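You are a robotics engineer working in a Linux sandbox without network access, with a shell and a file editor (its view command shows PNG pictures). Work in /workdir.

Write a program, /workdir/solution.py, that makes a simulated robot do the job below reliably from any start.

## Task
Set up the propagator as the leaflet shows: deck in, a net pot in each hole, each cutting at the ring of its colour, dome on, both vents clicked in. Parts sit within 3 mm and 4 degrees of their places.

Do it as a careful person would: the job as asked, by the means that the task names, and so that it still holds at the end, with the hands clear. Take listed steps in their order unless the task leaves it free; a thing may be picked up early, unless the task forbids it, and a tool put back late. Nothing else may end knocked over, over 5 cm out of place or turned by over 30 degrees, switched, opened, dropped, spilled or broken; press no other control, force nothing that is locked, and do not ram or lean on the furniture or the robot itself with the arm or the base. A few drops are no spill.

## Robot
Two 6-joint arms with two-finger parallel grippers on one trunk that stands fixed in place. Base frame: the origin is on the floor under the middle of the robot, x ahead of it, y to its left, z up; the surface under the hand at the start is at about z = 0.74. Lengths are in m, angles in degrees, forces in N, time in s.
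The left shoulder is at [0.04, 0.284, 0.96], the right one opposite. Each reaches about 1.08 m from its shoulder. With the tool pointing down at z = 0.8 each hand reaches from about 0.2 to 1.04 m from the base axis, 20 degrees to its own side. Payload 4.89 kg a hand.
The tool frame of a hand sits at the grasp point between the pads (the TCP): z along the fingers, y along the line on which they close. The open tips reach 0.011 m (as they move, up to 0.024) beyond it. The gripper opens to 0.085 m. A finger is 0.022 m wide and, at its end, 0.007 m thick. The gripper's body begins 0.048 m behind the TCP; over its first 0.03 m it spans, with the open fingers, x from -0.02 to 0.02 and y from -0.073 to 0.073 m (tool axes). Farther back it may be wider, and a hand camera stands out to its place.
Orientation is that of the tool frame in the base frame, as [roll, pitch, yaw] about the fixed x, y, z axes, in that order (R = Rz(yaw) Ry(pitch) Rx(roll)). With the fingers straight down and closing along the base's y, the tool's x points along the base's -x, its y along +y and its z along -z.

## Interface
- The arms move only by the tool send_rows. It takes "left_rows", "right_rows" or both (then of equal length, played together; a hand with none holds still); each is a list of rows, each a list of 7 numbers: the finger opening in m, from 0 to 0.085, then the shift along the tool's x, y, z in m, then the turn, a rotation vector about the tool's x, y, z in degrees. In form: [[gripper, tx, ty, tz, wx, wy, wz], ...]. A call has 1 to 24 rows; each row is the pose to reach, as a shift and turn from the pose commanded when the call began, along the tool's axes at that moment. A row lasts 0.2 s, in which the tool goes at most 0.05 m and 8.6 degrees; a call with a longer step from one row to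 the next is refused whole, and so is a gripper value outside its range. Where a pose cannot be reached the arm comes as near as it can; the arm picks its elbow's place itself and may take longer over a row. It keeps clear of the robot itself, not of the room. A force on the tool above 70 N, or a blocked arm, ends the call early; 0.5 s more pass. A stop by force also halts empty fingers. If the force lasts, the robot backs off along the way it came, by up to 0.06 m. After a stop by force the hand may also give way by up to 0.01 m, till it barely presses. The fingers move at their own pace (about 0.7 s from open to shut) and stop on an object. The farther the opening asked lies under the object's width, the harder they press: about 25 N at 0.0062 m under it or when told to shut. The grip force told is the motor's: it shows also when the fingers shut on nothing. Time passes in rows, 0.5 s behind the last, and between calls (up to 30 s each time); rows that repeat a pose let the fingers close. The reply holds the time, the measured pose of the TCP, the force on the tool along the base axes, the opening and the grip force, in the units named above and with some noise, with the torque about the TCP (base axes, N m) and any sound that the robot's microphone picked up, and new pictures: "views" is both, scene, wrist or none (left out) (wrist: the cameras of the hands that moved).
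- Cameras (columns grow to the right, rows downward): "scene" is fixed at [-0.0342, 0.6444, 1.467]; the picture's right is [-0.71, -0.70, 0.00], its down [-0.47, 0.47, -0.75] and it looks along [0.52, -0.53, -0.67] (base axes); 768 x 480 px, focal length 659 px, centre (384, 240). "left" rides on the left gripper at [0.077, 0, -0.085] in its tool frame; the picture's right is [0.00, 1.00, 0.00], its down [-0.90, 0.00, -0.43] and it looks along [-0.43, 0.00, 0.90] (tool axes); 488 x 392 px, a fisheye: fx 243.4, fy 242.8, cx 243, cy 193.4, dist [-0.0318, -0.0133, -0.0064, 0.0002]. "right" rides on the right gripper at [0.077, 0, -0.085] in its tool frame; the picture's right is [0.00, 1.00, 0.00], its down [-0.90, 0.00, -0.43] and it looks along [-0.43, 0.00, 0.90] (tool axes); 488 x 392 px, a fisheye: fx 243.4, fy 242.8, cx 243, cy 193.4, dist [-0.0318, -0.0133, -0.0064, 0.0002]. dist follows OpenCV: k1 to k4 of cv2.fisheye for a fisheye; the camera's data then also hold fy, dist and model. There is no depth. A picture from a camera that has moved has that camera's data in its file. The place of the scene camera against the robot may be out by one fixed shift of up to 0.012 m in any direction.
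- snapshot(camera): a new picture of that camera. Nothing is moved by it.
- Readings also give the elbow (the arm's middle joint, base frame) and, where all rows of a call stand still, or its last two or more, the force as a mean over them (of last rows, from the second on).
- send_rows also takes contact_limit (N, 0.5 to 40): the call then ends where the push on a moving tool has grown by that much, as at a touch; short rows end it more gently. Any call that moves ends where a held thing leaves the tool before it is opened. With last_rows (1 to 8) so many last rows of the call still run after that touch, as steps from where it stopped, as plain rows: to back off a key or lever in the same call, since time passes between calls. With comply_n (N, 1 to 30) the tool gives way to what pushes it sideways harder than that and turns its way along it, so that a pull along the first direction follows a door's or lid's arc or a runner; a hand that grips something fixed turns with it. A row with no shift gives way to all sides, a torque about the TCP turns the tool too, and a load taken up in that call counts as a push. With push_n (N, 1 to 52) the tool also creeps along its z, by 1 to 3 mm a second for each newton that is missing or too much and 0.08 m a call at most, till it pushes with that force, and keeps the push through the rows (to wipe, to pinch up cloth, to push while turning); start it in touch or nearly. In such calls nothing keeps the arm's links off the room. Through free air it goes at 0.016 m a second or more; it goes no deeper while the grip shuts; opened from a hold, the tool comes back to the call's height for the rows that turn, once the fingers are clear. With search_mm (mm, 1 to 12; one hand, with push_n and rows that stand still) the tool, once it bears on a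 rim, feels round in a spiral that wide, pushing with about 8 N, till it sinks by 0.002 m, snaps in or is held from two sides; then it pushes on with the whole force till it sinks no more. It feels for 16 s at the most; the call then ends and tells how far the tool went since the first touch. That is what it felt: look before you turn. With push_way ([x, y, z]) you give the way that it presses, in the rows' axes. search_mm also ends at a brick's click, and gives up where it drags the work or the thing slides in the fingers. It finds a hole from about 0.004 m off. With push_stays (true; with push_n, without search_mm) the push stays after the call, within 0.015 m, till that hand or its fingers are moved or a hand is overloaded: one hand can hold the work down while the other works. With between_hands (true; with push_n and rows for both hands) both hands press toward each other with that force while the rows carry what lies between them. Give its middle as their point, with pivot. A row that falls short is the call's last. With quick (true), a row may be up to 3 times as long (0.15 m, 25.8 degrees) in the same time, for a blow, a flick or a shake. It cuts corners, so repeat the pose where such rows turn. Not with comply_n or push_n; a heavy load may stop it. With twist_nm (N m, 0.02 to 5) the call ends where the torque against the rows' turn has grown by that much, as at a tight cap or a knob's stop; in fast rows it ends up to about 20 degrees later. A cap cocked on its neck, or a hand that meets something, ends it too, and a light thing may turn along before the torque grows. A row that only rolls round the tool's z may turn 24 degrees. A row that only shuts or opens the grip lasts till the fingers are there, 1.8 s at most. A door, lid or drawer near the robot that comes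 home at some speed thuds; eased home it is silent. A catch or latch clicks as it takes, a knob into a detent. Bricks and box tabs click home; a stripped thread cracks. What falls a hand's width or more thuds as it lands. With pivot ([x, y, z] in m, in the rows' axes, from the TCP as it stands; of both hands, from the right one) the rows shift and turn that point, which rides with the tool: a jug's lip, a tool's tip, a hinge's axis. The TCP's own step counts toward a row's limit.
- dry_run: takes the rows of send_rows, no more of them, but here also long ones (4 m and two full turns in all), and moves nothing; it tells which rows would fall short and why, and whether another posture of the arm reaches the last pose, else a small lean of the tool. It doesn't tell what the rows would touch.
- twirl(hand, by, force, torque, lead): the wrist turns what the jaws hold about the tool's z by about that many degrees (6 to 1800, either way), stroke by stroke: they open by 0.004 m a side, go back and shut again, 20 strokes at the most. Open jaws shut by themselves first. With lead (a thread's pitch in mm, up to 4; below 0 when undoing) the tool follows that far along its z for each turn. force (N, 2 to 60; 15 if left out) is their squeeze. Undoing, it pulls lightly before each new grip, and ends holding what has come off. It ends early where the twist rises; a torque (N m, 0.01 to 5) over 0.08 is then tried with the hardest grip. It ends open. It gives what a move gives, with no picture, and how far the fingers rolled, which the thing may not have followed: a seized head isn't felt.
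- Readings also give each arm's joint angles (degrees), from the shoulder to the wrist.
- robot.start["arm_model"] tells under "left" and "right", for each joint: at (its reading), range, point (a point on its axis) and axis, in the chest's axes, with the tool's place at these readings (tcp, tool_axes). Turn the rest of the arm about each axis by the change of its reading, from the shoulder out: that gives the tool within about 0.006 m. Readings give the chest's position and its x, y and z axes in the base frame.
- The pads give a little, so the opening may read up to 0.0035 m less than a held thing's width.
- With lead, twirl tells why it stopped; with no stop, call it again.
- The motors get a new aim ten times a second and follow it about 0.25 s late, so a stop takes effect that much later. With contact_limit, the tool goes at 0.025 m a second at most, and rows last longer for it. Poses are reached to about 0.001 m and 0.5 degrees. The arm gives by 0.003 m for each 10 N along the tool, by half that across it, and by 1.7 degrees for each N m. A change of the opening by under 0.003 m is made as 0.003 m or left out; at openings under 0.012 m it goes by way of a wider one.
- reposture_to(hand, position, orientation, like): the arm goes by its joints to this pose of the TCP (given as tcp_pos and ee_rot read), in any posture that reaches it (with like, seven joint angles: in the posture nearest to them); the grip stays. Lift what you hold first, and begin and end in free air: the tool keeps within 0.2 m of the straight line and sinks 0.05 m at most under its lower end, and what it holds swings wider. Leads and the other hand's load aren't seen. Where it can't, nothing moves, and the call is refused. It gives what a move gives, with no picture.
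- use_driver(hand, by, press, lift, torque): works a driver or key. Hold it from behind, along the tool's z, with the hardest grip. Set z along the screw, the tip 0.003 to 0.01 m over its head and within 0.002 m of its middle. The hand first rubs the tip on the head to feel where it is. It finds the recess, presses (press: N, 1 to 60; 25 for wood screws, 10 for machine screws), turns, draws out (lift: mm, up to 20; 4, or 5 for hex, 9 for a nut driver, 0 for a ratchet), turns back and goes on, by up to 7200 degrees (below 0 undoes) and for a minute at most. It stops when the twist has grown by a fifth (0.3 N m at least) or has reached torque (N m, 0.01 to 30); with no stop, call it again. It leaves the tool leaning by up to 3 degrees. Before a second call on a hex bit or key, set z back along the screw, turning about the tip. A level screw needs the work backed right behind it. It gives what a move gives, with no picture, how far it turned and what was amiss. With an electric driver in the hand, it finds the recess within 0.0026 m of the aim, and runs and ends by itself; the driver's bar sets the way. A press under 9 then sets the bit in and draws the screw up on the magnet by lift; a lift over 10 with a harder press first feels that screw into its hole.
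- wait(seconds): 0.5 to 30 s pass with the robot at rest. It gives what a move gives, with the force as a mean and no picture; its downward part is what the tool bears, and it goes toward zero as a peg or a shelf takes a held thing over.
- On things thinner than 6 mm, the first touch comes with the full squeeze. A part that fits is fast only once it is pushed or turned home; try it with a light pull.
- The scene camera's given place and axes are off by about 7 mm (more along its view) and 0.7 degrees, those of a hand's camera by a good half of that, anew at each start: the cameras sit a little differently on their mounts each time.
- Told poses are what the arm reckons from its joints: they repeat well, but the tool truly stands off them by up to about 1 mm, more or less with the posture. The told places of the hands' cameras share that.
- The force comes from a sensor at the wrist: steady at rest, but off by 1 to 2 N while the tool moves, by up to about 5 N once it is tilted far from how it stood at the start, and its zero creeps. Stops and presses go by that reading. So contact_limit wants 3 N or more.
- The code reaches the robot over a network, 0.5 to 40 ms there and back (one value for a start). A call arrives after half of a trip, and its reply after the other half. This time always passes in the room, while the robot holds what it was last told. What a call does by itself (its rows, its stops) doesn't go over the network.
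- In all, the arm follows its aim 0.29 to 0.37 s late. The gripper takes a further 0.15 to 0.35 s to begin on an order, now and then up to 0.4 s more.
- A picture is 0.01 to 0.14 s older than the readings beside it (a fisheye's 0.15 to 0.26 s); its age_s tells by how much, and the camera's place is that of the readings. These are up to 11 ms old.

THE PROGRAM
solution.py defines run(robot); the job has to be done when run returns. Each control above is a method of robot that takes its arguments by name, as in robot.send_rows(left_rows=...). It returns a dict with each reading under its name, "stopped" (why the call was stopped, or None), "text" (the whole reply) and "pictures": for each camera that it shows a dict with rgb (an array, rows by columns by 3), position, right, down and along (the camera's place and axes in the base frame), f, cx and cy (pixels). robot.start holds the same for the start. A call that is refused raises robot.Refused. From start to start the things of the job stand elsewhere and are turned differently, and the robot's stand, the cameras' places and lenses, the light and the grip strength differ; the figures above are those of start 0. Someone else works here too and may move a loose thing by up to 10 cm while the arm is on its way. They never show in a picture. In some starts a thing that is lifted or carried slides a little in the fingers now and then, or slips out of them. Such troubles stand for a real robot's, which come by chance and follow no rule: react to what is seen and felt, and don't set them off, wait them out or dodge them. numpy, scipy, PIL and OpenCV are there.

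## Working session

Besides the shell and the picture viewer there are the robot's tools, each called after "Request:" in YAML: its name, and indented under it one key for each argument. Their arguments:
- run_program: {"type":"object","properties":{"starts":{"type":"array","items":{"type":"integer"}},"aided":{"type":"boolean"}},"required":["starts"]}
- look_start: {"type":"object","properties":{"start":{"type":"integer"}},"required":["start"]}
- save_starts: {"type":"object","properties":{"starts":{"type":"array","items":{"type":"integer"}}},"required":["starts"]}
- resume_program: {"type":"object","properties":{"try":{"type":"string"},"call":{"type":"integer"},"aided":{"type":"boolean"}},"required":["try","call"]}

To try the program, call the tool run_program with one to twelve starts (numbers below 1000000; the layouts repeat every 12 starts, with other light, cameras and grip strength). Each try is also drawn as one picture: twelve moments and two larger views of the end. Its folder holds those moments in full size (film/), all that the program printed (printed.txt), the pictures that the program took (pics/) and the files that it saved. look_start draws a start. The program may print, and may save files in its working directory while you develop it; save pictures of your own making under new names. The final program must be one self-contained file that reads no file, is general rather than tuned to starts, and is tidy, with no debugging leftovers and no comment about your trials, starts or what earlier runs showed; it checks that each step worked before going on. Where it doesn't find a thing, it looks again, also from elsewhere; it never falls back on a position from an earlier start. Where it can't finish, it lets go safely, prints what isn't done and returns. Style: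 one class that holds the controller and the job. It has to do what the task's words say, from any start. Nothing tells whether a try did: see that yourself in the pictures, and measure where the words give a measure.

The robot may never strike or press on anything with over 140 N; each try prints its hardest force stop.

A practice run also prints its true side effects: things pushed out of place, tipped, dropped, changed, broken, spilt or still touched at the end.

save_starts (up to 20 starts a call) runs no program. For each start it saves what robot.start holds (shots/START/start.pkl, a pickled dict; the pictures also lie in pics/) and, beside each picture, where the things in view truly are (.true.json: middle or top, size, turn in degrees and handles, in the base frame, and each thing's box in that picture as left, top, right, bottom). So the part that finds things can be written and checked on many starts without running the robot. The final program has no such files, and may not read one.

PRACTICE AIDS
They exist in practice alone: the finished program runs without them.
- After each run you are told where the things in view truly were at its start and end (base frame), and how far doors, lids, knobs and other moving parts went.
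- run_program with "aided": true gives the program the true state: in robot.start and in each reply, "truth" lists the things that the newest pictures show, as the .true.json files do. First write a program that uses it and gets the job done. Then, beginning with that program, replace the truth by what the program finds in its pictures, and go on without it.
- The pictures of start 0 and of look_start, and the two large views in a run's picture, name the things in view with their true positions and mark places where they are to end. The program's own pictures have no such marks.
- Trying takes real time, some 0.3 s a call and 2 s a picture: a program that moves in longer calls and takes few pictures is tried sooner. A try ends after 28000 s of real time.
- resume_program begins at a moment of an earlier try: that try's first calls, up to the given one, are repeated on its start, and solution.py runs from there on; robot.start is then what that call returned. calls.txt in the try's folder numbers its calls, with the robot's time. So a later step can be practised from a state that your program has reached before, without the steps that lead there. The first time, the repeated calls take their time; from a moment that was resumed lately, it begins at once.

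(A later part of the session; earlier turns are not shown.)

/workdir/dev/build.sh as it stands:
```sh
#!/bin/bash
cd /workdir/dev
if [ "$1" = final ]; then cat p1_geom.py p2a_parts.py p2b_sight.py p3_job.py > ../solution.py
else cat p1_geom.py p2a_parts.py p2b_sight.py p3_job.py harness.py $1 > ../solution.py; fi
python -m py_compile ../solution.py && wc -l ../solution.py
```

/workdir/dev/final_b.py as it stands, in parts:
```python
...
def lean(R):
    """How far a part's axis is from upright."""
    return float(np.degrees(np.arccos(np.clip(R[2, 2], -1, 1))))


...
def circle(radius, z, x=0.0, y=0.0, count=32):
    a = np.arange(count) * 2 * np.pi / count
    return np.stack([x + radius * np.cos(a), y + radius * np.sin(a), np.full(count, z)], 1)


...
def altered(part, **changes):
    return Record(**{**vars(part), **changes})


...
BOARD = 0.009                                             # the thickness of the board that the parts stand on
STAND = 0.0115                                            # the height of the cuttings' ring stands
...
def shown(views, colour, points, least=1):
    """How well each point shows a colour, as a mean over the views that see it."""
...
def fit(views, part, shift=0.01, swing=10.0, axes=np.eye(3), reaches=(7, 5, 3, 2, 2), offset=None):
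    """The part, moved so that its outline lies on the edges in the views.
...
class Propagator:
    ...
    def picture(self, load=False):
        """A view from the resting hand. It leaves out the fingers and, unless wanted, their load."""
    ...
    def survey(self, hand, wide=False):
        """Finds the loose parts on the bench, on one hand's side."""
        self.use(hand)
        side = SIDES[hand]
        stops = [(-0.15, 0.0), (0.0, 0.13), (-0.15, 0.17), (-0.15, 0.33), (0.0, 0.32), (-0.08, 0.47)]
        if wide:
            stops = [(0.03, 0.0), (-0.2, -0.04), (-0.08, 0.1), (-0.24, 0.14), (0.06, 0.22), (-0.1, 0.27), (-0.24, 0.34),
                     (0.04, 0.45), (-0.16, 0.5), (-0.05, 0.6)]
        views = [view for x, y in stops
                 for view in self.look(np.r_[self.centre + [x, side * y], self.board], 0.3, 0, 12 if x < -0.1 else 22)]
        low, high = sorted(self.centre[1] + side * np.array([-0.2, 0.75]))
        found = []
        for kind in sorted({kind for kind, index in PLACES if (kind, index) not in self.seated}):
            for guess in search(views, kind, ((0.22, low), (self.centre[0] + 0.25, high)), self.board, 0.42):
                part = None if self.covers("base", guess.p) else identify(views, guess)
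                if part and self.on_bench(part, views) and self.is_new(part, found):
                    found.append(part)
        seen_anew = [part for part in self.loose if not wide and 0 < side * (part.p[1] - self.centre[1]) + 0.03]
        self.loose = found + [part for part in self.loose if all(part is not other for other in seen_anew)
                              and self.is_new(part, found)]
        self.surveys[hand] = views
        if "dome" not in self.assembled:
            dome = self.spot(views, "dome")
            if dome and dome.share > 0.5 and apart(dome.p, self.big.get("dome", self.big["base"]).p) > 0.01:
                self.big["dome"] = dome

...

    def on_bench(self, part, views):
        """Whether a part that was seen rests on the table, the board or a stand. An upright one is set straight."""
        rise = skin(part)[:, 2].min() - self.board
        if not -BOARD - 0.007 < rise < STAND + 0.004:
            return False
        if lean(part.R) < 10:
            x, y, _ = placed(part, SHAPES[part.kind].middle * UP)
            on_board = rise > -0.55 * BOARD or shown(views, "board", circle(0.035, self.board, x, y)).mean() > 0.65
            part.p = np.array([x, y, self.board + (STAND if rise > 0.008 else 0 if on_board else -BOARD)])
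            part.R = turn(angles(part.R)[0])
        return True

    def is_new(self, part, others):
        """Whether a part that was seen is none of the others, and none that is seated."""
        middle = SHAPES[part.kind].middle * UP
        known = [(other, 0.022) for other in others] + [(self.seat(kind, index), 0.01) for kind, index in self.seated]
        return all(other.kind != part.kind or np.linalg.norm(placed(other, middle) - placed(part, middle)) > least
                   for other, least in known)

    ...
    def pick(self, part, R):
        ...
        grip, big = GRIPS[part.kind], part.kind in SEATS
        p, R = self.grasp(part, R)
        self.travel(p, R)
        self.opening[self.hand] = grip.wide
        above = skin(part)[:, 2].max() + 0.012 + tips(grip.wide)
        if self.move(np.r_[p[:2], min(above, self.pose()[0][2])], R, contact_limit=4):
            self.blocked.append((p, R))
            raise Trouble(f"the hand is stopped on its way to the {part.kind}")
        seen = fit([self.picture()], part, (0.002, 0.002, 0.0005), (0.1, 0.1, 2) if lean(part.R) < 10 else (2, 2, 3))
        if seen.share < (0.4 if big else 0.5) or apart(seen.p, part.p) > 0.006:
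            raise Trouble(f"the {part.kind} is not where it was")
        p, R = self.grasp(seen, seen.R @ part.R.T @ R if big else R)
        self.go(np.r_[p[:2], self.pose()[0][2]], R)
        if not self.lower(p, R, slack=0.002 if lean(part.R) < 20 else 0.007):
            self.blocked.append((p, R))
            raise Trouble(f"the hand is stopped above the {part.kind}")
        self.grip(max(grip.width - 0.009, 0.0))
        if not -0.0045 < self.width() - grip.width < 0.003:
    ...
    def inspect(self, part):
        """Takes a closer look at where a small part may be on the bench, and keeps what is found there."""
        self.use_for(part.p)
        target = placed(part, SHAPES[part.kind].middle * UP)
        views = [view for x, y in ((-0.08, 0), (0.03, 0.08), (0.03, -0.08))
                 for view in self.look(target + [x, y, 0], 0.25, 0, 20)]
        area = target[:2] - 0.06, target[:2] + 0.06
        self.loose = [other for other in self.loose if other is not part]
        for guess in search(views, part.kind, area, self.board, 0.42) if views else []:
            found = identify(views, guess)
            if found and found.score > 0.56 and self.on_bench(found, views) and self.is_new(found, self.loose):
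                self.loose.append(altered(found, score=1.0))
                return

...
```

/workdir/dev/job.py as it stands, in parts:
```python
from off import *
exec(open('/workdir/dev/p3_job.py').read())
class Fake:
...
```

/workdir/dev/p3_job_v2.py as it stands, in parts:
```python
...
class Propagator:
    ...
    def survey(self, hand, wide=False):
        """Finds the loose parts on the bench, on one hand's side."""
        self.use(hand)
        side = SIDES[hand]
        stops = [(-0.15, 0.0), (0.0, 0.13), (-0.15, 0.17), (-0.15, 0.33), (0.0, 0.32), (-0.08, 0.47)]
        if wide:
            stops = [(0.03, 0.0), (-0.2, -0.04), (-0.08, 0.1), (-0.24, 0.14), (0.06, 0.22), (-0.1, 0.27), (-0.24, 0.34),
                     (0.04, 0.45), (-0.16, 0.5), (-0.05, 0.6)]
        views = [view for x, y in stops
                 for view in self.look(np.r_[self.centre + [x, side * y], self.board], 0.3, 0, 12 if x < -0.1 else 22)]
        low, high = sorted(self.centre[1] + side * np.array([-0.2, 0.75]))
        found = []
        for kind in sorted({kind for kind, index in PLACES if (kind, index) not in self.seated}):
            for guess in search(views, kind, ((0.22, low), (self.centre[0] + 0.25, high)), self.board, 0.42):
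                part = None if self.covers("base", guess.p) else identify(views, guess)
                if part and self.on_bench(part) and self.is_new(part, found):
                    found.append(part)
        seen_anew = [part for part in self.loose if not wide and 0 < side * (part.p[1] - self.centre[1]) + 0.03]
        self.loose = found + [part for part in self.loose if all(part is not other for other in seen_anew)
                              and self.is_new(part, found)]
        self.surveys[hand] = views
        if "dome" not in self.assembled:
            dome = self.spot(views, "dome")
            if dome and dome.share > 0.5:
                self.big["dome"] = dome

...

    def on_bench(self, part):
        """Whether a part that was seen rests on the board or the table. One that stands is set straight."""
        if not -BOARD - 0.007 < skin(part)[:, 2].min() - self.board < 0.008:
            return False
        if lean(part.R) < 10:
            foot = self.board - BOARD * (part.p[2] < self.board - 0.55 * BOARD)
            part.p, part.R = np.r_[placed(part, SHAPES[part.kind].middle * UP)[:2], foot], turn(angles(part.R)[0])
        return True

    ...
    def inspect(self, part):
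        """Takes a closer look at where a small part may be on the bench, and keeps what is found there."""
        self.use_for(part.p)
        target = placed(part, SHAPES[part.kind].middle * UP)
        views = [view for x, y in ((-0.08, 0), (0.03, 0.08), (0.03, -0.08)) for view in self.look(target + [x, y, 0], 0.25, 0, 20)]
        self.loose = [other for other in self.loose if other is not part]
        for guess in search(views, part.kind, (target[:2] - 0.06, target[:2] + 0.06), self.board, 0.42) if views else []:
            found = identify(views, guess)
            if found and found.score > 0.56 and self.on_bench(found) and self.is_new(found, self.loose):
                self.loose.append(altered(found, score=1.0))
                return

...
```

View /tmp/m.png

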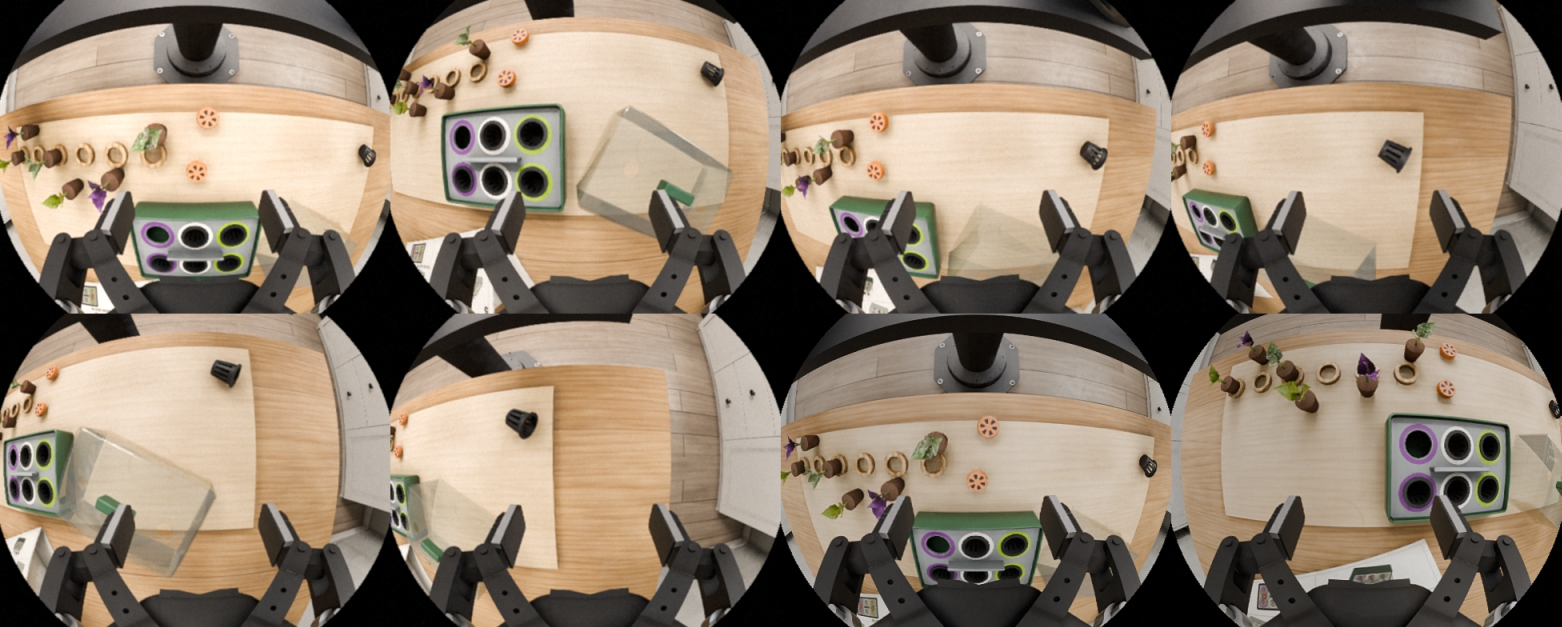

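```bash
cd /workdir/dev; cp p3_job.py p3_job_v5.py; cat ed.py; grep -n "on_bench" p3_job.py harness.py
python3 - <<'EOF'
f='/workdir/dev/p3_job.py'; s=open(f).read()
def sub(a,b,n=1):
    global s
    assert s.count(a)==n,(a,s.count(a)); s=s.replace(a,b)
sub('''    def on_bench(self, part, views):''','''    def on_bench(self, part):''')
sub('''            on_board = rise > -0.55 * BOARD or shown(views, "board", circle(0.035, self.board, x, y)).mean() > 0.65
            part.p = np.array([x, y, self.board + (STAND if rise > 0.008 else 0 if on_board else -BOARD)])
''','''            part.p = np.array([x, y, self.board + (STAND if rise > 0.008 else 0 if rise > -0.65 * BOARD else -BOARD)])
''')
sub('self.on_bench(part, views)','self.on_bench(part)')
sub('self.on_bench(found, views)','self.on_bench(found)')
sub('''        seen = fit([self.picture()], part, (0.002, 0.002, 0.0005), (0.1, 0.1, 2) if lean(part.R) < 10 else (2, 2, 3))
''','''        views = [self.picture()]
        if part.kind == "vent" and lean(part.R) < 10 and part.p[2] <= self.board:
            part.p[2] = self.footing(part, views)
        seen = fit(views, part, (0.002, 0.002, 0.0005), (0.1, 0.1, 2) if lean(part.R) < 10 else (2, 2, 3))
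''')
sub('''    def is_new(self, part, others):''','''    def footing(self, vent, views):
        """The height that a vent stands at, the board's or the table's. It is so low that only a close view tells."""
        halfway = altered(vent, p=np.r_[vent.p[:2], self.board - BOARD / 2])
        seen = fit(views, halfway, (0.002, 0.002, 0.005), (0.1, 0.1, 2), reaches=(9, 7, 5, 3, 2, 2))
        return self.board - BOARD * (seen.p[2] < halfway.p[2])

    def is_new(self, part, others):''')
open(f,'w').write(s)
EOF
./build.sh final; cd ..; diff dev/final_b.py solution.py; awk 'length>120' solution.py; python3 -m py_compile solution.py && echo ok; grep -n "def altered" -A5 solution.py
```

```text
def sub(f,a,b):
    s=open(f).read(); assert s.count(a)==1,(f,a,s.count(a)); open(f,'w').write(s.replace(a,b))
def between(f,a,b,new):
    s=open(f).read(); assert s.count(a)==1,(f,a,s.count(a)); i=s.index(a); j=s.index(b,i); open(f,'w').write(s[:i]+new+s[j:])
p3_job.py:312:                if part and self.on_bench(part, views) and self.is_new(part, found):
p3_job.py:327:    def on_bench(self, part, views):
p3_job.py:615:            if found and found.score > 0.56 and self.on_bench(found, views) and self.is_new(found, self.loose):
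1423 ../solution.py
858c858
<                 if part and self.on_bench(part, views) and self.is_new(part, found):
---
>                 if part and self.on_bench(part) and self.is_new(part, found):
873c873
<     def on_bench(self, part, views):
---
>     def on_bench(self, part):
880,881c880
<             on_board = rise > -0.55 * BOARD or shown(views, "board", circle(0.035, self.board, x, y)).mean() > 0.65
<             part.p = np.array([x, y, self.board + (STAND if rise > 0.008 else 0 if on_board else -BOARD)])
---
>             part.p = np.array([x, y, self.board + (STAND if rise > 0.008 else 0 if rise > -0.65 * BOARD else -BOARD)])
884a884,889
>     def footing(self, vent, views):
>         """The height that a vent stands at, the board's or the table's. It is so low that only a close view tells."""
>         halfway = altered(vent, p=np.r_[vent.p[:2], self.board - BOARD / 2])
>         seen = fit(views, halfway, (0.002, 0.002, 0.005), (0.1, 0.1, 2), reaches=(9, 7, 5, 3, 2, 2))
>         return self.board - BOARD * (seen.p[2] < halfway.p[2])
> 
1075c1080,1083
<         seen = fit([self.picture()], part, (0.002, 0.002, 0.0005), (0.1, 0.1, 2) if lean(part.R) < 10 else (2, 2, 3))
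---
>         views = [self.picture()]
>         if part.kind == "vent" and lean(part.R) < 10 and part.p[2] <= self.board:
>             part.p[2] = self.footing(part, views)
>         seen = fit(views, part, (0.002, 0.002, 0.0005), (0.1, 0.1, 2) if lean(part.R) < 10 else (2, 2, 3))
1161c1169
<             if found and found.score > 0.56 and self.on_bench(found, views) and self.is_new(found, self.loose):
---
>             if found and found.score > 0.56 and self.on_bench(found) and self.is_new(found, self.loose):
ok
102:def altered(part, **changes):
103-    return Record(**{**vars(part), **changes})
104-
105-
106-def outer(part, p, R):
107-    """A part that is given in the frame (p, R), in the base frame."""
```

Request:
run_program:
  starts: [120,121,122,123,124,125,126,127,128,129,130,131]
  aided: false

```text
start 120: the program ran to its end; ended at 715 s after 411 calls; force stops 0; side effects: none; picture: runs/028_start120/film.png
truly, at the start (base frame, m): green propagator base middle [0.59, 0.04, 0.777], turned -90.0 degrees; grey cell deck middle [0.595, -0.225, 0.762], turned -90.0 degrees; black net pot middle [0.507, 0.5, 0.758], turned -10.0 degrees; lime cutting middle [0.47, -0.146, 0.801], turned 83.0 degrees; black net pot middle [0.372, 0.397, 0.768], turned 83.0 degrees; lime cutting middle [0.404, -0.374, 0.801], turned -53.0 degrees; black net pot middle [0.435, 0.299, 0.768], turned -90.0 degrees; marbled cutting middle [0.374, -0.035, 0.801], turned -93.0 degrees; black net pot middle [0.479, 0.241, 0.768], turned -88.0 degrees; marbled cutting middle [0.398, -0.219, 0.801], turned 133.0 degrees; black net pot middle [0.384, 0.18, 0.768], turned 91.0 degrees; purple cutting middle [0.435, -0.089, 0.801], turned 0.0 degrees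; black net pot middle [0.435, 0.11, 0.768], turned -90.0 degrees; purple cutting middle [0.381, -0.288, 0.801], turned -73.0 degrees; clear propagator dome middle [0.595, 0.305, 0.809], turned -90.0 degrees; orange air vent middle [0.46, 0.042, 0.758], turned -90.0 degrees
truly, at the end (base frame, m): green propagator base middle [0.591, 0.04, 0.777], turned -90.0 degrees; grey cell deck middle [0.59, 0.039, 0.804], turned -90.0 degrees; black net pot middle [0.556, -0.021, 0.779], turned -27.0 degrees; lime cutting middle [0.622, 0.099, 0.816], turned 28.0 degrees; black net pot middle [0.622, -0.021, 0.779], turned 103.0 degrees; lime cutting middle [0.556, 0.1, 0.816], turned 14.0 degrees; black net pot middle [0.556, 0.039, 0.779], turned -35.0 degrees; marbled cutting middle [0.622, 0.04, 0.816], turned -40.0 degrees; black net pot middle [0.556, 0.1, 0.779], turned -114.0 degrees; marbled cutting middle [0.556, 0.039, 0.816], turned 160.0 degrees; black net pot middle [0.622, 0.039, 0.779], turned 147.0 degrees; purple cutting middle [0.623, -0.021, 0.816], turned -56.0 degrees; black net pot middle [0.622, 0.099, 0.779], turned 5.0 degrees; purple cutting middle [0.556, -0.02, 0.816], turned 37.0 degrees; clear propagator dome middle [0.591, 0.039, 0.856], turned -90.0 degrees; orange air vent middle [0.591, -0.019, 0.897], turned -150.0 degrees
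The propagator is set up.

start 121: the program ran to its end; ended at 756 s after 425 calls; force stops 0; side effects: none; picture: runs/028_start121/film.png
truly, at the start (base frame, m): green propagator base middle [0.54, 0.09, 0.777], turned -90.0 degrees; grey cell deck middle [0.545, -0.175, 0.762], turned -90.0 degrees; black net pot middle [0.48, 0.495, 0.768], turned 106.0 degrees; lime cutting middle [0.33, -0.096, 0.801], turned -97.0 degrees; black net pot middle [0.359, 0.435, 0.768], turned 28.0 degrees; lime cutting middle [0.379, -0.389, 0.756], turned 170.0 degrees; black net pot middle [0.323, 0.326, 0.768], turned -81.0 degrees; marbled cutting middle [0.385, 0.025, 0.801], turned 0.0 degrees; black net pot middle [0.385, 0.286, 0.768], turned -90.0 degrees; marbled cutting middle [0.332, -0.168, 0.801], turned 42.0 degrees; black net pot middle [0.395, 0.224, 0.768], turned 2.0 degrees; purple cutting middle [0.385, -0.039, 0.801], turned 0.0 degrees; black net pot middle [0.326, 0.172, 0.768], turned 179.0 degrees; purple cutting middle [0.385, -0.231, 0.801], turned 0.0 degrees; clear propagator dome middle [0.565, 0.318, 0.809], turned -147.0 degrees; orange air vent middle [0.428, 0.138, 0.758], turned 125.0 degrees
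truly, at the end (base frame, m): green propagator base middle [0.54, 0.09, 0.777], turned -90.0 degrees; grey cell deck middle [0.54, 0.09, 0.804], turned -90.0 degrees; black net pot middle [0.507, 0.03, 0.779], turned -154.0 degrees; lime cutting middle [0.573, 0.149, 0.816], turned 28.0 degrees; black net pot middle [0.573, 0.03, 0.779], turned 48.0 degrees; lime cutting middle [0.506, 0.151, 0.816], turned 136.0 degrees; black net pot middle [0.507, 0.09, 0.779], turned -23.0 degrees; marbled cutting middle [0.574, 0.09, 0.816], turned -65.0 degrees; black net pot middle [0.573, 0.09, 0.779], turned -35.0 degrees; marbled cutting middle [0.507, 0.089, 0.816], turned 25.0 degrees; black net pot middle [0.573, 0.15, 0.779], turned 105.0 degrees; purple cutting middle [0.573, 0.03, 0.816], turned -56.0 degrees; black net pot middle [0.507, 0.151, 0.779], turned -160.0 degrees; purple cutting middle [0.507, 0.03, 0.816], turned 43.0 degrees; clear propagator dome middle [0.541, 0.091, 0.856], turned -90.0 degrees; orange air vent middle [0.541, 0.149, 0.897], turned -85.0 degrees
The propagator is set up.

start 122: the program ran to its end; ended at 718 s after 402 calls; force stops 0; side effects: none; picture: runs/028_start122/film.png
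truly, at the start (base frame, m): green propagator base middle [0.64, 0.04, 0.777], turned -90.0 degrees; grey cell deck middle [0.645, -0.225, 0.762], turned -90.0 degrees; black net pot middle [0.507, 0.441, 0.768], turned 34.0 degrees; lime cutting middle [0.543, -0.181, 0.801], turned 92.0 degrees; black net pot middle [0.43, 0.364, 0.768], turned -150.0 degrees; lime cutting middle [0.476, -0.438, 0.756], turned -6.0 degrees; black net pot middle [0.485, 0.299, 0.768], turned -90.0 degrees; marbled cutting middle [0.514, -0.071, 0.801], turned 92.0 degrees; black net pot middle [0.485, 0.236, 0.768], turned -90.0 degrees; marbled cutting middle [0.444, -0.197, 0.801], turned -165.0 degrees; black net pot middle [0.434, 0.171, 0.768], turned 177.0 degrees; purple cutting middle [0.442, -0.126, 0.801], turned -153.0 degrees; black net pot middle [0.485, 0.11, 0.768], turned -90.0 degrees; purple cutting middle [0.427, -0.33, 0.801], turned -33.0 degrees; clear propagator dome middle [0.641, 0.284, 0.809], turned 33.0 degrees; orange air vent middle [0.488, 0.053, 0.758], turned -105.0 degrees
truly, at the end (base frame, m): green propagator base middle [0.64, 0.04, 0.777], turned -90.0 degrees; grey cell deck middle [0.64, 0.04, 0.804], turned -90.0 degrees; black net pot middle [0.607, -0.019, 0.779], turned 66.0 degrees; lime cutting middle [0.673, 0.1, 0.816], turned 141.0 degrees; black net pot middle [0.673, -0.02, 0.779], turned -119.0 degrees; lime cutting middle [0.607, 0.1, 0.816], turned 17.0 degrees; black net pot middle [0.607, 0.041, 0.779], turned -35.0 degrees; marbled cutting middle [0.673, 0.04, 0.816], turned -149.0 degrees; black net pot middle [0.673, 0.04, 0.779], turned -144.0 degrees; marbled cutting middle [0.607, 0.041, 0.816], turned 157.0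 degrees; black net pot middle [0.608, 0.1, 0.779], turned -162.0 degrees; purple cutting middle [0.672, -0.02, 0.816], turned 134.0 degrees; black net pot middle [0.674, 0.1, 0.779], turned 5.0 degrees; purple cutting middle [0.607, -0.02, 0.816], turned 37.0 degrees; clear propagator dome middle [0.641, 0.041, 0.856], turned 90.0 degrees; orange air vent middle [0.641, -0.017, 0.897], turned -104.0 degrees
The propagator is set up.

start 123: the program ran to its end; ended at 820 s after 461 calls; force stops 0; side effects: none; picture: runs/028_start123/film.png
truly, at the start (base frame, m): green propagator base middle [0.54, -0.01, 0.777], turned -90.0 degrees; grey cell deck middle [0.545, -0.275, 0.762], turned -90.0 degrees; black net pot middle [0.471, 0.384, 0.768], turned -151.0 degrees; lime cutting middle [0.442, -0.228, 0.801], turned 83.0 degrees; black net pot middle [0.342, 0.264, 0.768], turned -12.0 degrees; lime cutting middle [0.385, -0.395, 0.801], turned 0.0 degrees; black net pot middle [0.429, 0.232, 0.768], turned 71.0 degrees; marbled cutting middle [0.349, -0.064, 0.801], turned -64.0 degrees; black net pot middle [0.281, 0.167, 0.756], turned -80.0 degrees; marbled cutting middle [0.385, -0.267, 0.801], turned 0.0 degrees; black net pot middle [0.394, 0.146, 0.768], turned -61.0 degrees; purple cutting middle [0.419, -0.139, 0.801], turned -165.0 degrees; black net pot middle [0.385, 0.06, 0.768], turned -90.0 degrees; purple cutting middle [0.333, -0.336, 0.801], turned 174.0 degrees; clear propagator dome middle [0.575, 0.223, 0.809], turned -117.0 degrees; orange air vent middle [0.41, -0.008, 0.758], turned -90.0 degrees
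truly, at the end (base frame, m): green propagator base middle [0.54, -0.01, 0.777], turned -90.0 degrees; grey cell deck middle [0.54, -0.01, 0.804], turned -90.0 degrees; black net pot middle [0.573, -0.071, 0.779], turned -131.0 degrees; lime cutting middle [0.574, 0.049, 0.816], turned 11.0 degrees; black net pot middle [0.507, -0.011, 0.779], turned 45.0 degrees; lime cutting middle [0.509, 0.05, 0.816], turned 8.0 degrees; black net pot middle [0.573, -0.01, 0.779], turned 133.0 degrees; marbled cutting middle [0.572, -0.01, 0.816], turned -34.0 degrees; black net pot middle [0.507, -0.071, 0.779], turned -68.0 degrees; marbled cutting middle [0.508, -0.011, 0.816], turned -36.0 degrees; black net pot middle [0.508, 0.05, 0.779], turned -40.0 degrees; purple cutting middle [0.573, -0.072, 0.816], turned 128.0 degrees; black net pot middle [0.573, 0.05, 0.779], turned 8.0 degrees; purple cutting middle [0.507, -0.07, 0.816], turned -151.0 degrees; clear propagator dome middle [0.541, -0.011, 0.856], turned -90.0 degrees; orange air vent middle [0.541, -0.069, 0.897], turned -150.0 degrees
the pot for lime ring 1: the pot is not where it was
The propagator is set up.

start 124: the program ran to its end; ended at 690 s after 378 calls; force stops 0; side effects: none; picture: runs/028_start124/film.png
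truly, at the start (base frame, m): green propagator base middle [0.59, -0.01, 0.777], turned -90.0 degrees; grey cell deck middle [0.595, -0.275, 0.762], turned -90.0 degrees; black net pot middle [0.418, 0.404, 0.768], turned 108.0 degrees; lime cutting middle [0.435, -0.203, 0.801], turned 0.0 degrees; black net pot middle [0.435, 0.336, 0.768], turned 67.0 degrees; lime cutting middle [0.47, -0.415, 0.801], turned -31.0 degrees; black net pot middle [0.375, 0.248, 0.768], turned -15.0 degrees; marbled cutting middle [0.38, -0.063, 0.801], turned -79.0 degrees; black net pot middle [0.442, 0.125, 0.768], turned 176.0 degrees; marbled cutting middle [0.382, -0.273, 0.801], turned 49.0 degrees; black net pot middle [0.372, 0.103, 0.768], turned -125.0 degrees; purple cutting middle [0.468, -0.123, 0.801], turned -40.0 degrees; black net pot middle [0.435, 0.06, 0.768], turned -90.0 degrees; purple cutting middle [0.473, -0.292, 0.801], turned 156.0 degrees; clear propagator dome middle [0.616, 0.26, 0.809], turned 51.0 degrees; orange air vent middle [0.46, -0.008, 0.758], turned -90.0 degrees
truly, at the end (base frame, m): green propagator base middle [0.59, -0.01, 0.777], turned -90.0 degrees; grey cell deck middle [0.59, -0.01, 0.804], turned -90.0 degrees; black net pot middle [0.557, -0.07, 0.779], turned -150.0 degrees; lime cutting middle [0.623, 0.05, 0.816], turned 34.0 degrees; black net pot middle [0.622, -0.071, 0.779], turned 87.0 degrees; lime cutting middle [0.556, 0.049, 0.816], turned 2.0 degrees; black net pot middle [0.557, -0.011, 0.779], turned 43.0 degrees; marbled cutting middle [0.622, -0.011, 0.816], turned -41.0 degrees; black net pot middle [0.556, 0.05, 0.779], turned 169.0 degrees; marbled cutting middle [0.557, -0.011, 0.816], turned -42.0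 degrees; black net pot middle [0.622, -0.011, 0.779], turned -68.0 degrees; purple cutting middle [0.622, -0.071, 0.816], turned -54.0 degrees; black net pot middle [0.623, 0.049, 0.779], turned 7.0 degrees; purple cutting middle [0.557, -0.07, 0.816], turned -149.0 degrees; clear propagator dome middle [0.591, -0.01, 0.856], turned -90.0 degrees; orange air vent middle [0.591, 0.048, 0.897], turned -30.0 degrees
The propagator is set up.

start 125: the program ran to its end; ended at 763 s after 411 calls; force stops 0; side effects: none; picture: runs/028_start125/film.png
truly, at the start (base frame, m): green propagator base middle [0.632, -0.052, 0.777], turned 95.0 degrees; grey cell deck middle [0.645, -0.375, 0.762], turned -90.0 degrees; black net pot middle [0.498, 0.303, 0.768], turned -82.0 degrees; lime cutting middle [0.534, -0.296, 0.801], turned 132.0 degrees; black net pot middle [0.43, 0.276, 0.768], turned 121.0 degrees; lime cutting middle [0.529, -0.594, 0.756], turned -7.0 degrees; black net pot middle [0.452, 0.132, 0.768], turned -86.0 degrees; marbled cutting middle [0.485, -0.175, 0.801], turned 0.0 degrees; black net pot middle [0.562, 0.095, 0.768], turned -87.0 degrees; marbled cutting middle [0.485, -0.367, 0.801], turned 0.0 degrees; black net pot middle [0.485, 0.023, 0.768], turned -90.0 degrees; purple cutting middle [0.55, -0.22, 0.801], turned 79.0 degrees; black net pot middle [0.455, -0.043, 0.768], turned 97.0 degrees; purple cutting middle [0.502, -0.467, 0.801], turned -125.0 degrees; clear propagator dome middle [0.686, 0.185, 0.809], turned -97.0 degrees; orange air vent middle [0.51, -0.108, 0.758], turned -90.0 degrees
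truly, at the end (base frame, m): green propagator base middle [0.632, -0.052, 0.777], turned 95.0 degrees; grey cell deck middle [0.632, -0.051, 0.804], turned -85.0 degrees; black net pot middle [0.67, -0.107, 0.779], turned -91.0 degrees; lime cutting middle [0.66, 0.013, 0.816], turned 160.0 degrees; black net pot middle [0.603, -0.113, 0.779], turned -139.0 degrees; lime cutting middle [0.593, 0.006, 0.816], turned 151.0 degrees; black net pot middle [0.599, -0.052, 0.779], turned -29.0 degrees; marbled cutting middle [0.665, -0.047, 0.816], turned 24.0 degrees; black net pot middle [0.66, 0.012, 0.779], turned -93.0 degrees; marbled cutting middle [0.599, -0.052, 0.816], turned 39.0 degrees; black net pot middle [0.593, 0.006, 0.779], turned -65.0 degrees; purple cutting middle [0.67, -0.107, 0.816], turned -32.0 degrees; black net pot middle [0.665, -0.048, 0.779], turned 155.0 degrees; purple cutting middle [0.603, -0.112, 0.816], turned -132.0 degrees; clear propagator dome middle [0.632, -0.053, 0.856], turned 95.0 degrees; orange air vent middle [0.627, 0.005, 0.897], turned -20.0 degrees
The propagator is set up.

start 126: the program ran to its end; ended at 922 s after 520 calls; force stops 0; side effects: none; picture: runs/028_start126/film.png
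truly, at the start (base frame, m): green propagator base middle [0.558, 0.01, 0.777], turned -84.0 degrees; grey cell deck middle [0.545, -0.275, 0.762], turned -90.0 degrees; black net pot middle [0.356, 0.397, 0.768], turned -81.0 degrees; lime cutting middle [0.385, -0.203, 0.801], turned 0.0 degrees; black net pot middle [0.385, 0.312, 0.768], turned -90.0 degrees; lime cutting middle [0.393, -0.487, 0.756], turned -164.0 degrees; black net pot middle [0.328, 0.249, 0.768], turned 102.0 degrees; marbled cutting middle [0.326, -0.071, 0.801], turned 135.0 degrees; black net pot middle [0.385, 0.186, 0.768], turned -90.0 degrees; marbled cutting middle [0.337, -0.306, 0.801], turned -148.0 degrees; black net pot middle [0.426, 0.118, 0.768], turned 123.0 degrees; purple cutting middle [0.43, -0.145, 0.801], turned -4.0 degrees; black net pot middle [0.281, 0.1, 0.756], turned -109.0 degrees; purple cutting middle [0.417, -0.339, 0.801], turned -122.0 degrees; clear propagator dome middle [0.57, 0.256, 0.809], turned 13.0 degrees; orange air vent middle [0.417, 0.015, 0.758], turned -68.0 degrees
truly, at the end (base frame, m): green propagator base middle [0.558, 0.01, 0.777], turned -84.0 degrees; grey cell deck middle [0.558, 0.01, 0.804], turned -84.0 degrees; black net pot middle [0.596, -0.046, 0.779], turned -77.0 degrees; lime cutting middle [0.584, 0.073, 0.816], turned -7.0 degrees; black net pot middle [0.525, 0.007, 0.779], turned -33.0 degrees; lime cutting middle [0.518, 0.066, 0.816], turned -3.0 degrees; black net pot middle [0.59, 0.013, 0.779], turned 162.0 degrees; marbled cutting middle [0.59, 0.014, 0.816], turned -148.0 degrees; black net pot middle [0.518, 0.067, 0.779], turned -74.0 degrees; marbled cutting middle [0.524, 0.007, 0.816], turned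 -141.0 degrees; black net pot middle [0.584, 0.073, 0.779], turned -141.0 degrees; purple cutting middle [0.596, -0.047, 0.816], turned -40.0 degrees; black net pot middle [0.531, -0.052, 0.779], turned 158.0 degrees; purple cutting middle [0.53, -0.052, 0.816], turned -140.0 degrees; clear propagator dome middle [0.558, 0.009, 0.856], turned -84.0 degrees; orange air vent middle [0.552, 0.067, 0.897], turned 52.0 degrees
the pot for marbled ring 1: the pot is not where it was
the pot for purple ring 2: the hand is stopped on its way to the pot
The propagator is set up.

start 127: the program ran to its end; ended at 806 s after 437 calls; force stops 0; side effects: none; picture: runs/028_start127/film.png
truly, at the start (base frame, m): green propagator base middle [0.671, -0.034, 0.777], turned 89.0 degrees; grey cell deck middle [0.648, -0.292, 0.762], turned -114.0 degrees; black net pot middle [0.423, 0.419, 0.768], turned 149.0 degrees; lime cutting middle [0.43, -0.188, 0.801], turned 141.0 degrees; black net pot middle [0.465, 0.326, 0.768], turned -89.0 degrees; lime cutting middle [0.503, -0.483, 0.757], turned 175.0 degrees; black net pot middle [0.417, 0.231, 0.768], turned -70.0 degrees; marbled cutting middle [0.468, -0.061, 0.801], turned 1.0 degrees; black net pot middle [0.483, 0.158, 0.768], turned 36.0 degrees; marbled cutting middle [0.47, -0.253, 0.801], turned 1.0 degrees; black net pot middle [0.413, 0.135, 0.768], turned -177.0 degrees; purple cutting middle [0.469, -0.125, 0.801], turned 1.0 degrees; black net pot middle [0.467, 0.074, 0.768], turned -89.0 degrees; purple cutting middle [0.429, -0.311, 0.801], turned -124.0 degrees; clear propagator dome middle [0.659, 0.3, 0.809], turned -180.0 degrees; orange air vent middle [0.493, 0.007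, 0.758], turned -89.0 degrees
truly, at the end (base frame, m): green propagator base middle [0.671, -0.034, 0.777], turned 89.0 degrees; grey cell deck middle [0.671, -0.034, 0.804], turned -91.0 degrees; black net pot middle [0.636, -0.094, 0.779], turned -109.0 degrees; lime cutting middle [0.705, 0.024, 0.816], turned 168.0 degrees; black net pot middle [0.702, -0.096, 0.779], turned -73.0 degrees; lime cutting middle [0.64, 0.027, 0.816], turned 139.0 degrees; black net pot middle [0.639, -0.034, 0.779], turned -8.0 degrees; marbled cutting middle [0.704, -0.035, 0.816], turned 0.0 degrees; black net pot middle [0.64, 0.027, 0.779], turned 30.0 degrees; marbled cutting middle [0.638, -0.033, 0.816], turned 14.0 degrees; black net pot middle [0.704, -0.036, 0.779], turned -114.0 degrees; purple cutting middle [0.702, -0.097, 0.816], turned -42.0 degrees; black net pot middle [0.705, 0.024, 0.779], turned -4.0 degrees; purple cutting middle [0.636, -0.094, 0.816], turned -143.0 degrees; clear propagator dome middle [0.672, -0.035, 0.856], turned -91.0 degrees; orange air vent middle [0.671, -0.093, 0.897], turned -109.0 degrees
the cutting for marbled ring 2: the hand is stopped above the cutting
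The propagator is set up.

start 128: the program ran to its end; ended at 699 s after 378 calls; force stops 0; side effects: none; picture: runs/028_start128/film.png
truly, at the start (base frame, m): green propagator base middle [0.691, -0.082, 0.777], turned -90.0 degrees; grey cell deck middle [0.697, -0.347, 0.762], turned -90.0 degrees; black net pot middle [0.482, 0.305, 0.768], turned 90.0 degrees; lime cutting middle [0.581, -0.289, 0.801], turned -14.0 degrees; black net pot middle [0.505, 0.222, 0.768], turned 95.0 degrees; lime cutting middle [0.479, -0.489, 0.801], turned -22.0 degrees; black net pot middle [0.497, 0.164, 0.768], turned 2.0 degrees; marbled cutting middle [0.536, -0.148, 0.801], turned 0.0 degrees; black net pot middle [0.471, 0.072, 0.768], turned -127.0 degrees; marbled cutting middle [0.536, -0.34, 0.801], turned 0.0 degrees; black net pot middle [0.535, 0.05, 0.768], turned -90.0 degrees; purple cutting middle [0.536, -0.212, 0.801], turned 0.0 degrees; black net pot middle [0.535, -0.013, 0.768], turned -90.0 degrees; purple cutting middle [0.537, -0.404, 0.801], turned 0.0 degrees; clear propagator dome middle [0.72, 0.204, 0.809], turned -36.0 degrees; orange air vent middle [0.538, -0.085, 0.758], turned 48.0 degrees
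truly, at the end (base frame, m): green propagator base middle [0.691, -0.082, 0.777], turned -90.0 degrees; grey cell deck middle [0.69, -0.082, 0.804], turned -90.0 degrees; black net pot middle [0.657, -0.143, 0.779], turned -176.0 degrees; lime cutting middle [0.722, -0.023, 0.816], turned 23.0 degrees; black net pot middle [0.724, -0.142, 0.779], turned -179.0 degrees; lime cutting middle [0.657, -0.023, 0.816], turned 10.0 degrees; black net pot middle [0.657, -0.083, 0.779], turned 67.0 degrees; marbled cutting middle [0.724, -0.082, 0.816], turned -63.0 degrees; black net pot middle [0.723, -0.083, 0.779], turned -73.0 degrees; marbled cutting middle [0.657, -0.084, 0.816], turned -66.0 degrees; black net pot middle [0.657, -0.022, 0.779], turned -76.0 degrees; purple cutting middle [0.724, -0.142, 0.816], turned -60.0 degrees; black net pot middle [0.723, -0.022, 0.779], turned 4.0 degrees; purple cutting middle [0.657, -0.144, 0.816], turned 42.0 degrees; clear propagator dome middle [0.691, -0.082, 0.856], turned -90.0 degrees; orange air vent middle [0.691, -0.14, 0.897], turned 47.0 degrees
The propagator is set up.

start 129: the program ran to its end; ended at 818 s after 432 calls; force stops 0; side effects: none; picture: runs/028_start129/film.png
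truly, at the start (base frame, m): green propagator base middle [0.561, 0.007, 0.777], turned -86.0 degrees; grey cell deck middle [0.54, -0.227, 0.762], turned -90.0 degrees; black net pot middle [0.429, 0.507, 0.758], turned -5.0 degrees; lime cutting middle [0.331, -0.162, 0.801], turned -108.0 degrees; black net pot middle [0.377, 0.359, 0.768], turned -90.0 degrees; lime cutting middle [0.335, -0.365, 0.801], turned -27.0 degrees; black net pot middle [0.33, 0.294, 0.768], turned -176.0 degrees; marbled cutting middle [0.337, -0.022, 0.801], turned 90.0 degrees; black net pot middle [0.377, 0.233, 0.768], turned -90.0 degrees; marbled cutting middle [0.414, -0.203, 0.801], turned -160.0 degrees; black net pot middle [0.378, 0.17, 0.768], turned -90.0 degrees; purple cutting middle [0.323, -0.1, 0.801], turned -174.0 degrees; black net pot middle [0.378, 0.107, 0.768], turned -90.0 degrees; purple cutting middle [0.349, -0.265, 0.801], turned -85.0 degrees; clear propagator dome middle [0.525, 0.276, 0.809], turned 167.0 degrees; orange air vent middle [0.426, 0.04, 0.758], turned -22.0 degrees
truly, at the end (base frame, m): green propagator base middle [0.561, 0.007, 0.777], turned -86.0 degrees; grey cell deck middle [0.56, 0.006, 0.804], turned -86.0 degrees; black net pot middle [0.531, -0.056, 0.779], turned 17.0 degrees; lime cutting middle [0.588, 0.069, 0.816], turned -172.0 degrees; black net pot middle [0.597, -0.052, 0.779], turned -72.0 degrees; lime cutting middle [0.522, 0.064, 0.816], turned -1.0 degrees; black net pot middle [0.527, 0.003, 0.779], turned -112.0 degrees; marbled cutting middle [0.593, 0.009, 0.816], turned 148.0 degrees; black net pot middle [0.593, 0.009, 0.779], turned -73.0 degrees; marbled cutting middle [0.526, 0.004, 0.816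], turned 142.0 degrees; black net pot middle [0.523, 0.063, 0.779], turned -63.0 degrees; purple cutting middle [0.597, -0.051, 0.816], turned 121.0 degrees; black net pot middle [0.588, 0.068, 0.779], turned 7.0 degrees; purple cutting middle [0.531, -0.056, 0.816], turned 40.0 degrees; clear propagator dome middle [0.561, 0.007, 0.856], turned 95.0 degrees; orange air vent middle [0.565, -0.051, 0.897], turned -81.0 degrees
the deck: the deck is not where it was
The propagator is set up.

start 130: the program ran to its end; ended at 1093 s after 583 calls; force stops 0; side effects: none; picture: runs/028_start130/film.png
truly, at the start (base frame, m): green propagator base middle [0.7, 0.002, 0.777], turned -91.0 degrees; grey cell deck middle [0.663, -0.272, 0.762], turned -100.0 degrees; black net pot middle [0.502, 0.415, 0.768], turned -78.0 degrees; lime cutting middle [0.479, -0.192, 0.801], turned -103.0 degrees; black net pot middle [0.447, 0.329, 0.758], turned 87.0 degrees; lime cutting middle [0.48, -0.401, 0.801], turned 110.0 degrees; black net pot middle [0.579, 0.229, 0.768], turned 0.0 degrees; marbled cutting middle [0.48, -0.106, 0.801], turned -170.0 degrees; black net pot middle [0.489, 0.186, 0.768], turned -96.0 degrees; marbled cutting middle [0.54, -0.252, 0.801], turned -1.0 degrees; black net pot middle [0.556, 0.162, 0.768], turned -163.0 degrees; purple cutting middle [0.543, -0.124, 0.801], turned -1.0 degrees; black net pot middle [0.433, 0.102, 0.756], turned 89.0 degrees; purple cutting middle [0.539, -0.316, 0.801], turned -1.0 degrees; clear propagator dome middle [0.738, 0.239, 0.809], turned 57.0 degrees; orange air vent middle [0.556, 0.064, 0.758], turned -71.0 degrees
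truly, at the end (base frame, m): green propagator base middle [0.701, 0.002, 0.777], turned -91.0 degrees; grey cell deck middle [0.702, 0.001, 0.804], turned -91.0 degrees; black net pot middle [0.669, 0.002, 0.779], turned -18.0 degrees; lime cutting middle [0.737, 0.06, 0.816], turned 159.0 degrees; black net pot middle [0.668, -0.059, 0.779], turned -140.0 degrees; lime cutting middle [0.67, 0.061, 0.816], turned 136.0 degrees; black net pot middle [0.67, 0.062, 0.779], turned 22.0 degrees; marbled cutting middle [0.734, -0.001, 0.816], turned -159.0 degrees; black net pot middle [0.735, -0.001, 0.779], turned -37.0 degrees; marbled cutting middle [0.669, 0.002, 0.816], turned -3.0 degrees; black net pot middle [0.737, 0.061, 0.779], turned -67.0 degrees; purple cutting middle [0.734, -0.06, 0.816], turned -51.0 degrees; black net pot middle [0.734, -0.06, 0.779], turned 74.0 degrees; purple cutting middle [0.668, -0.059, 0.816], turned 32.0 degrees; clear propagator dome middle [0.702, 0.003, 0.856], turned 89.0 degrees; orange air vent middle [0.701, -0.055, 0.897], turned -71.0 degrees
the pot for purple ring 1: the pot can't be taken
The propagator is set up.

start 131: the program ran to its end; ended at 786 s after 425 calls; force stops 0; side effects: none; picture: runs/028_start131/film.png
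truly, at the start (base frame, m): green propagator base middle [0.69, 0.09, 0.777], turned -90.0 degrees; grey cell deck middle [0.695, -0.175, 0.762], turned -90.0 degrees; black net pot middle [0.61, 0.558, 0.758], turned 14.0 degrees; lime cutting middle [0.573, -0.096, 0.801], turned -49.0 degrees; black net pot middle [0.481, 0.444, 0.768], turned 12.0 degrees; lime cutting middle [0.506, -0.39, 0.757], turned -168.0 degrees; black net pot middle [0.511, 0.369, 0.768], turned 132.0 degrees; marbled cutting middle [0.535, 0.025, 0.801], turned 0.0 degrees; black net pot middle [0.495, 0.289, 0.768], turned 80.0 degrees; marbled cutting middle [0.481, -0.134, 0.801], turned -6.0 degrees; black net pot middle [0.585, 0.262, 0.768], turned -28.0 degrees; purple cutting middle [0.482, -0.057, 0.801], turned 81.0 degrees; black net pot middle [0.535, 0.16, 0.768], turned -90.0 degrees; purple cutting middle [0.535, -0.231, 0.801], turned 0.0 degrees; clear propagator dome middle [0.695, 0.355, 0.809], turned -90.0 degrees; orange air vent middle [0.56, 0.092, 0.758], turned -90.0 degrees
truly, at the end (base frame, m): green propagator base middle [0.69, 0.09, 0.777], turned -90.0 degrees; grey cell deck middle [0.69, 0.09, 0.804], turned -90.0 degrees; black net pot middle [0.657, 0.031, 0.779], turned 48.0 degrees; lime cutting middle [0.722, 0.151, 0.816], turned 37.0 degrees; black net pot middle [0.722, 0.031, 0.779], turned 32.0 degrees; lime cutting middle [0.656, 0.151, 0.816], turned 7.0 degrees; black net pot middle [0.656, 0.09, 0.779], turned -170.0 degrees; marbled cutting middle [0.722, 0.091, 0.816], turned -41.0 degrees; black net pot middle [0.722, 0.09, 0.779], turned 144.0 degrees; marbled cutting middle [0.656, 0.091, 0.816], turned -64.0 degrees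; black net pot middle [0.656, 0.151, 0.779], turned -45.0 degrees; purple cutting middle [0.722, 0.031, 0.816], turned -59.0 degrees; black net pot middle [0.722, 0.151, 0.779], turned 5.0 degrees; purple cutting middle [0.656, 0.031, 0.816], turned 30.0 degrees; clear propagator dome middle [0.689, 0.09, 0.856], turned -90.0 degrees; orange air vent middle [0.689, 0.032, 0.897], turned -150.0 degrees
The propagator is set up.
```

```bash
cd /workdir/dev; export OMP_NUM_THREADS=1 OPENBLAS_NUM_THREADS=1; cat endm.py; timeout 200 python3 endm.py 028; cd ..; for d in runs/028_*; do cmp -s $d/solution.py solution.py && echo -n "same "; done
```

```text
import sys,glob
from data import *
ims=[]
for d in sorted(glob.glob('/workdir/runs/%s_start*'%sys.argv[1]),key=lambda s:int(s.split('start')[1])):
    P=[p for p in pics(d) if p[1]!='scene']; im=rd(P[-2][2])['rgb'][95:275,135:355]
    im=cv2.resize(im,None,fx=1.4,fy=1.4,interpolation=cv2.INTER_CUBIC); cv2.putText(im,d.split('start')[1],(4,18),0,.6,(255,0,0),2); ims.append(im)
montage(ims,4,'/tmp/m.png')
same same same same same same same same same same same same 
```

View /tmp/m.png

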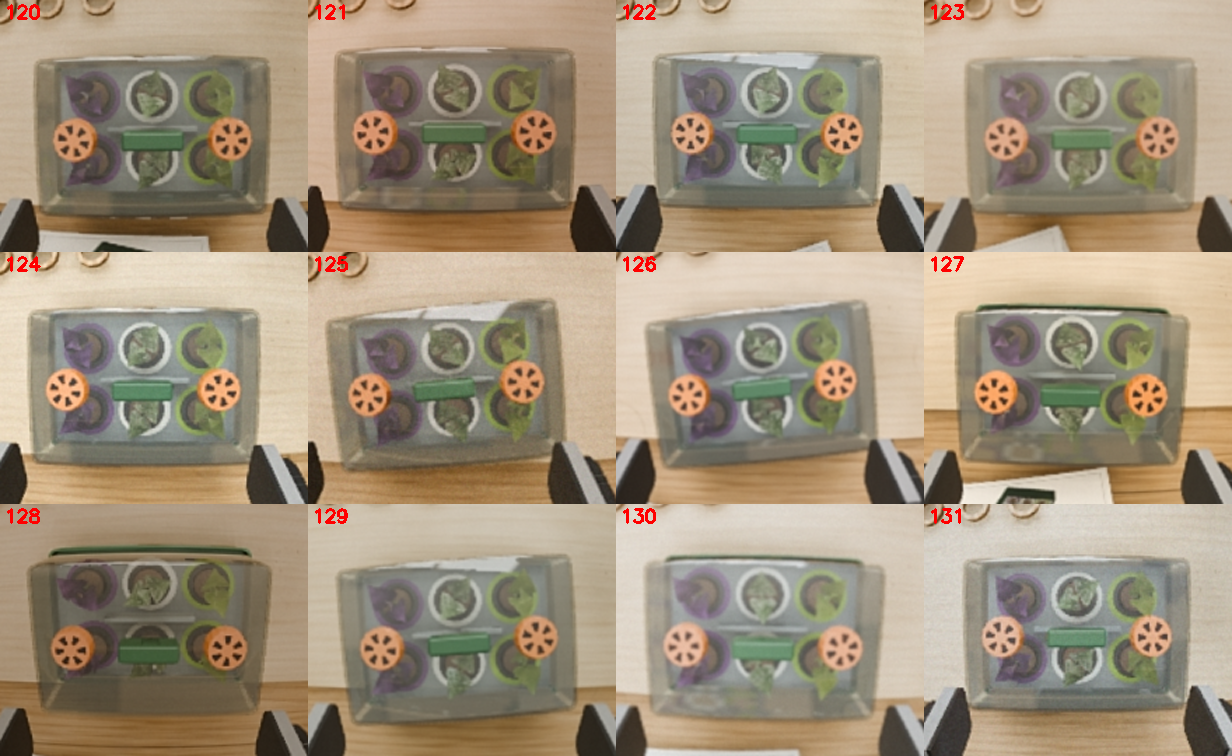

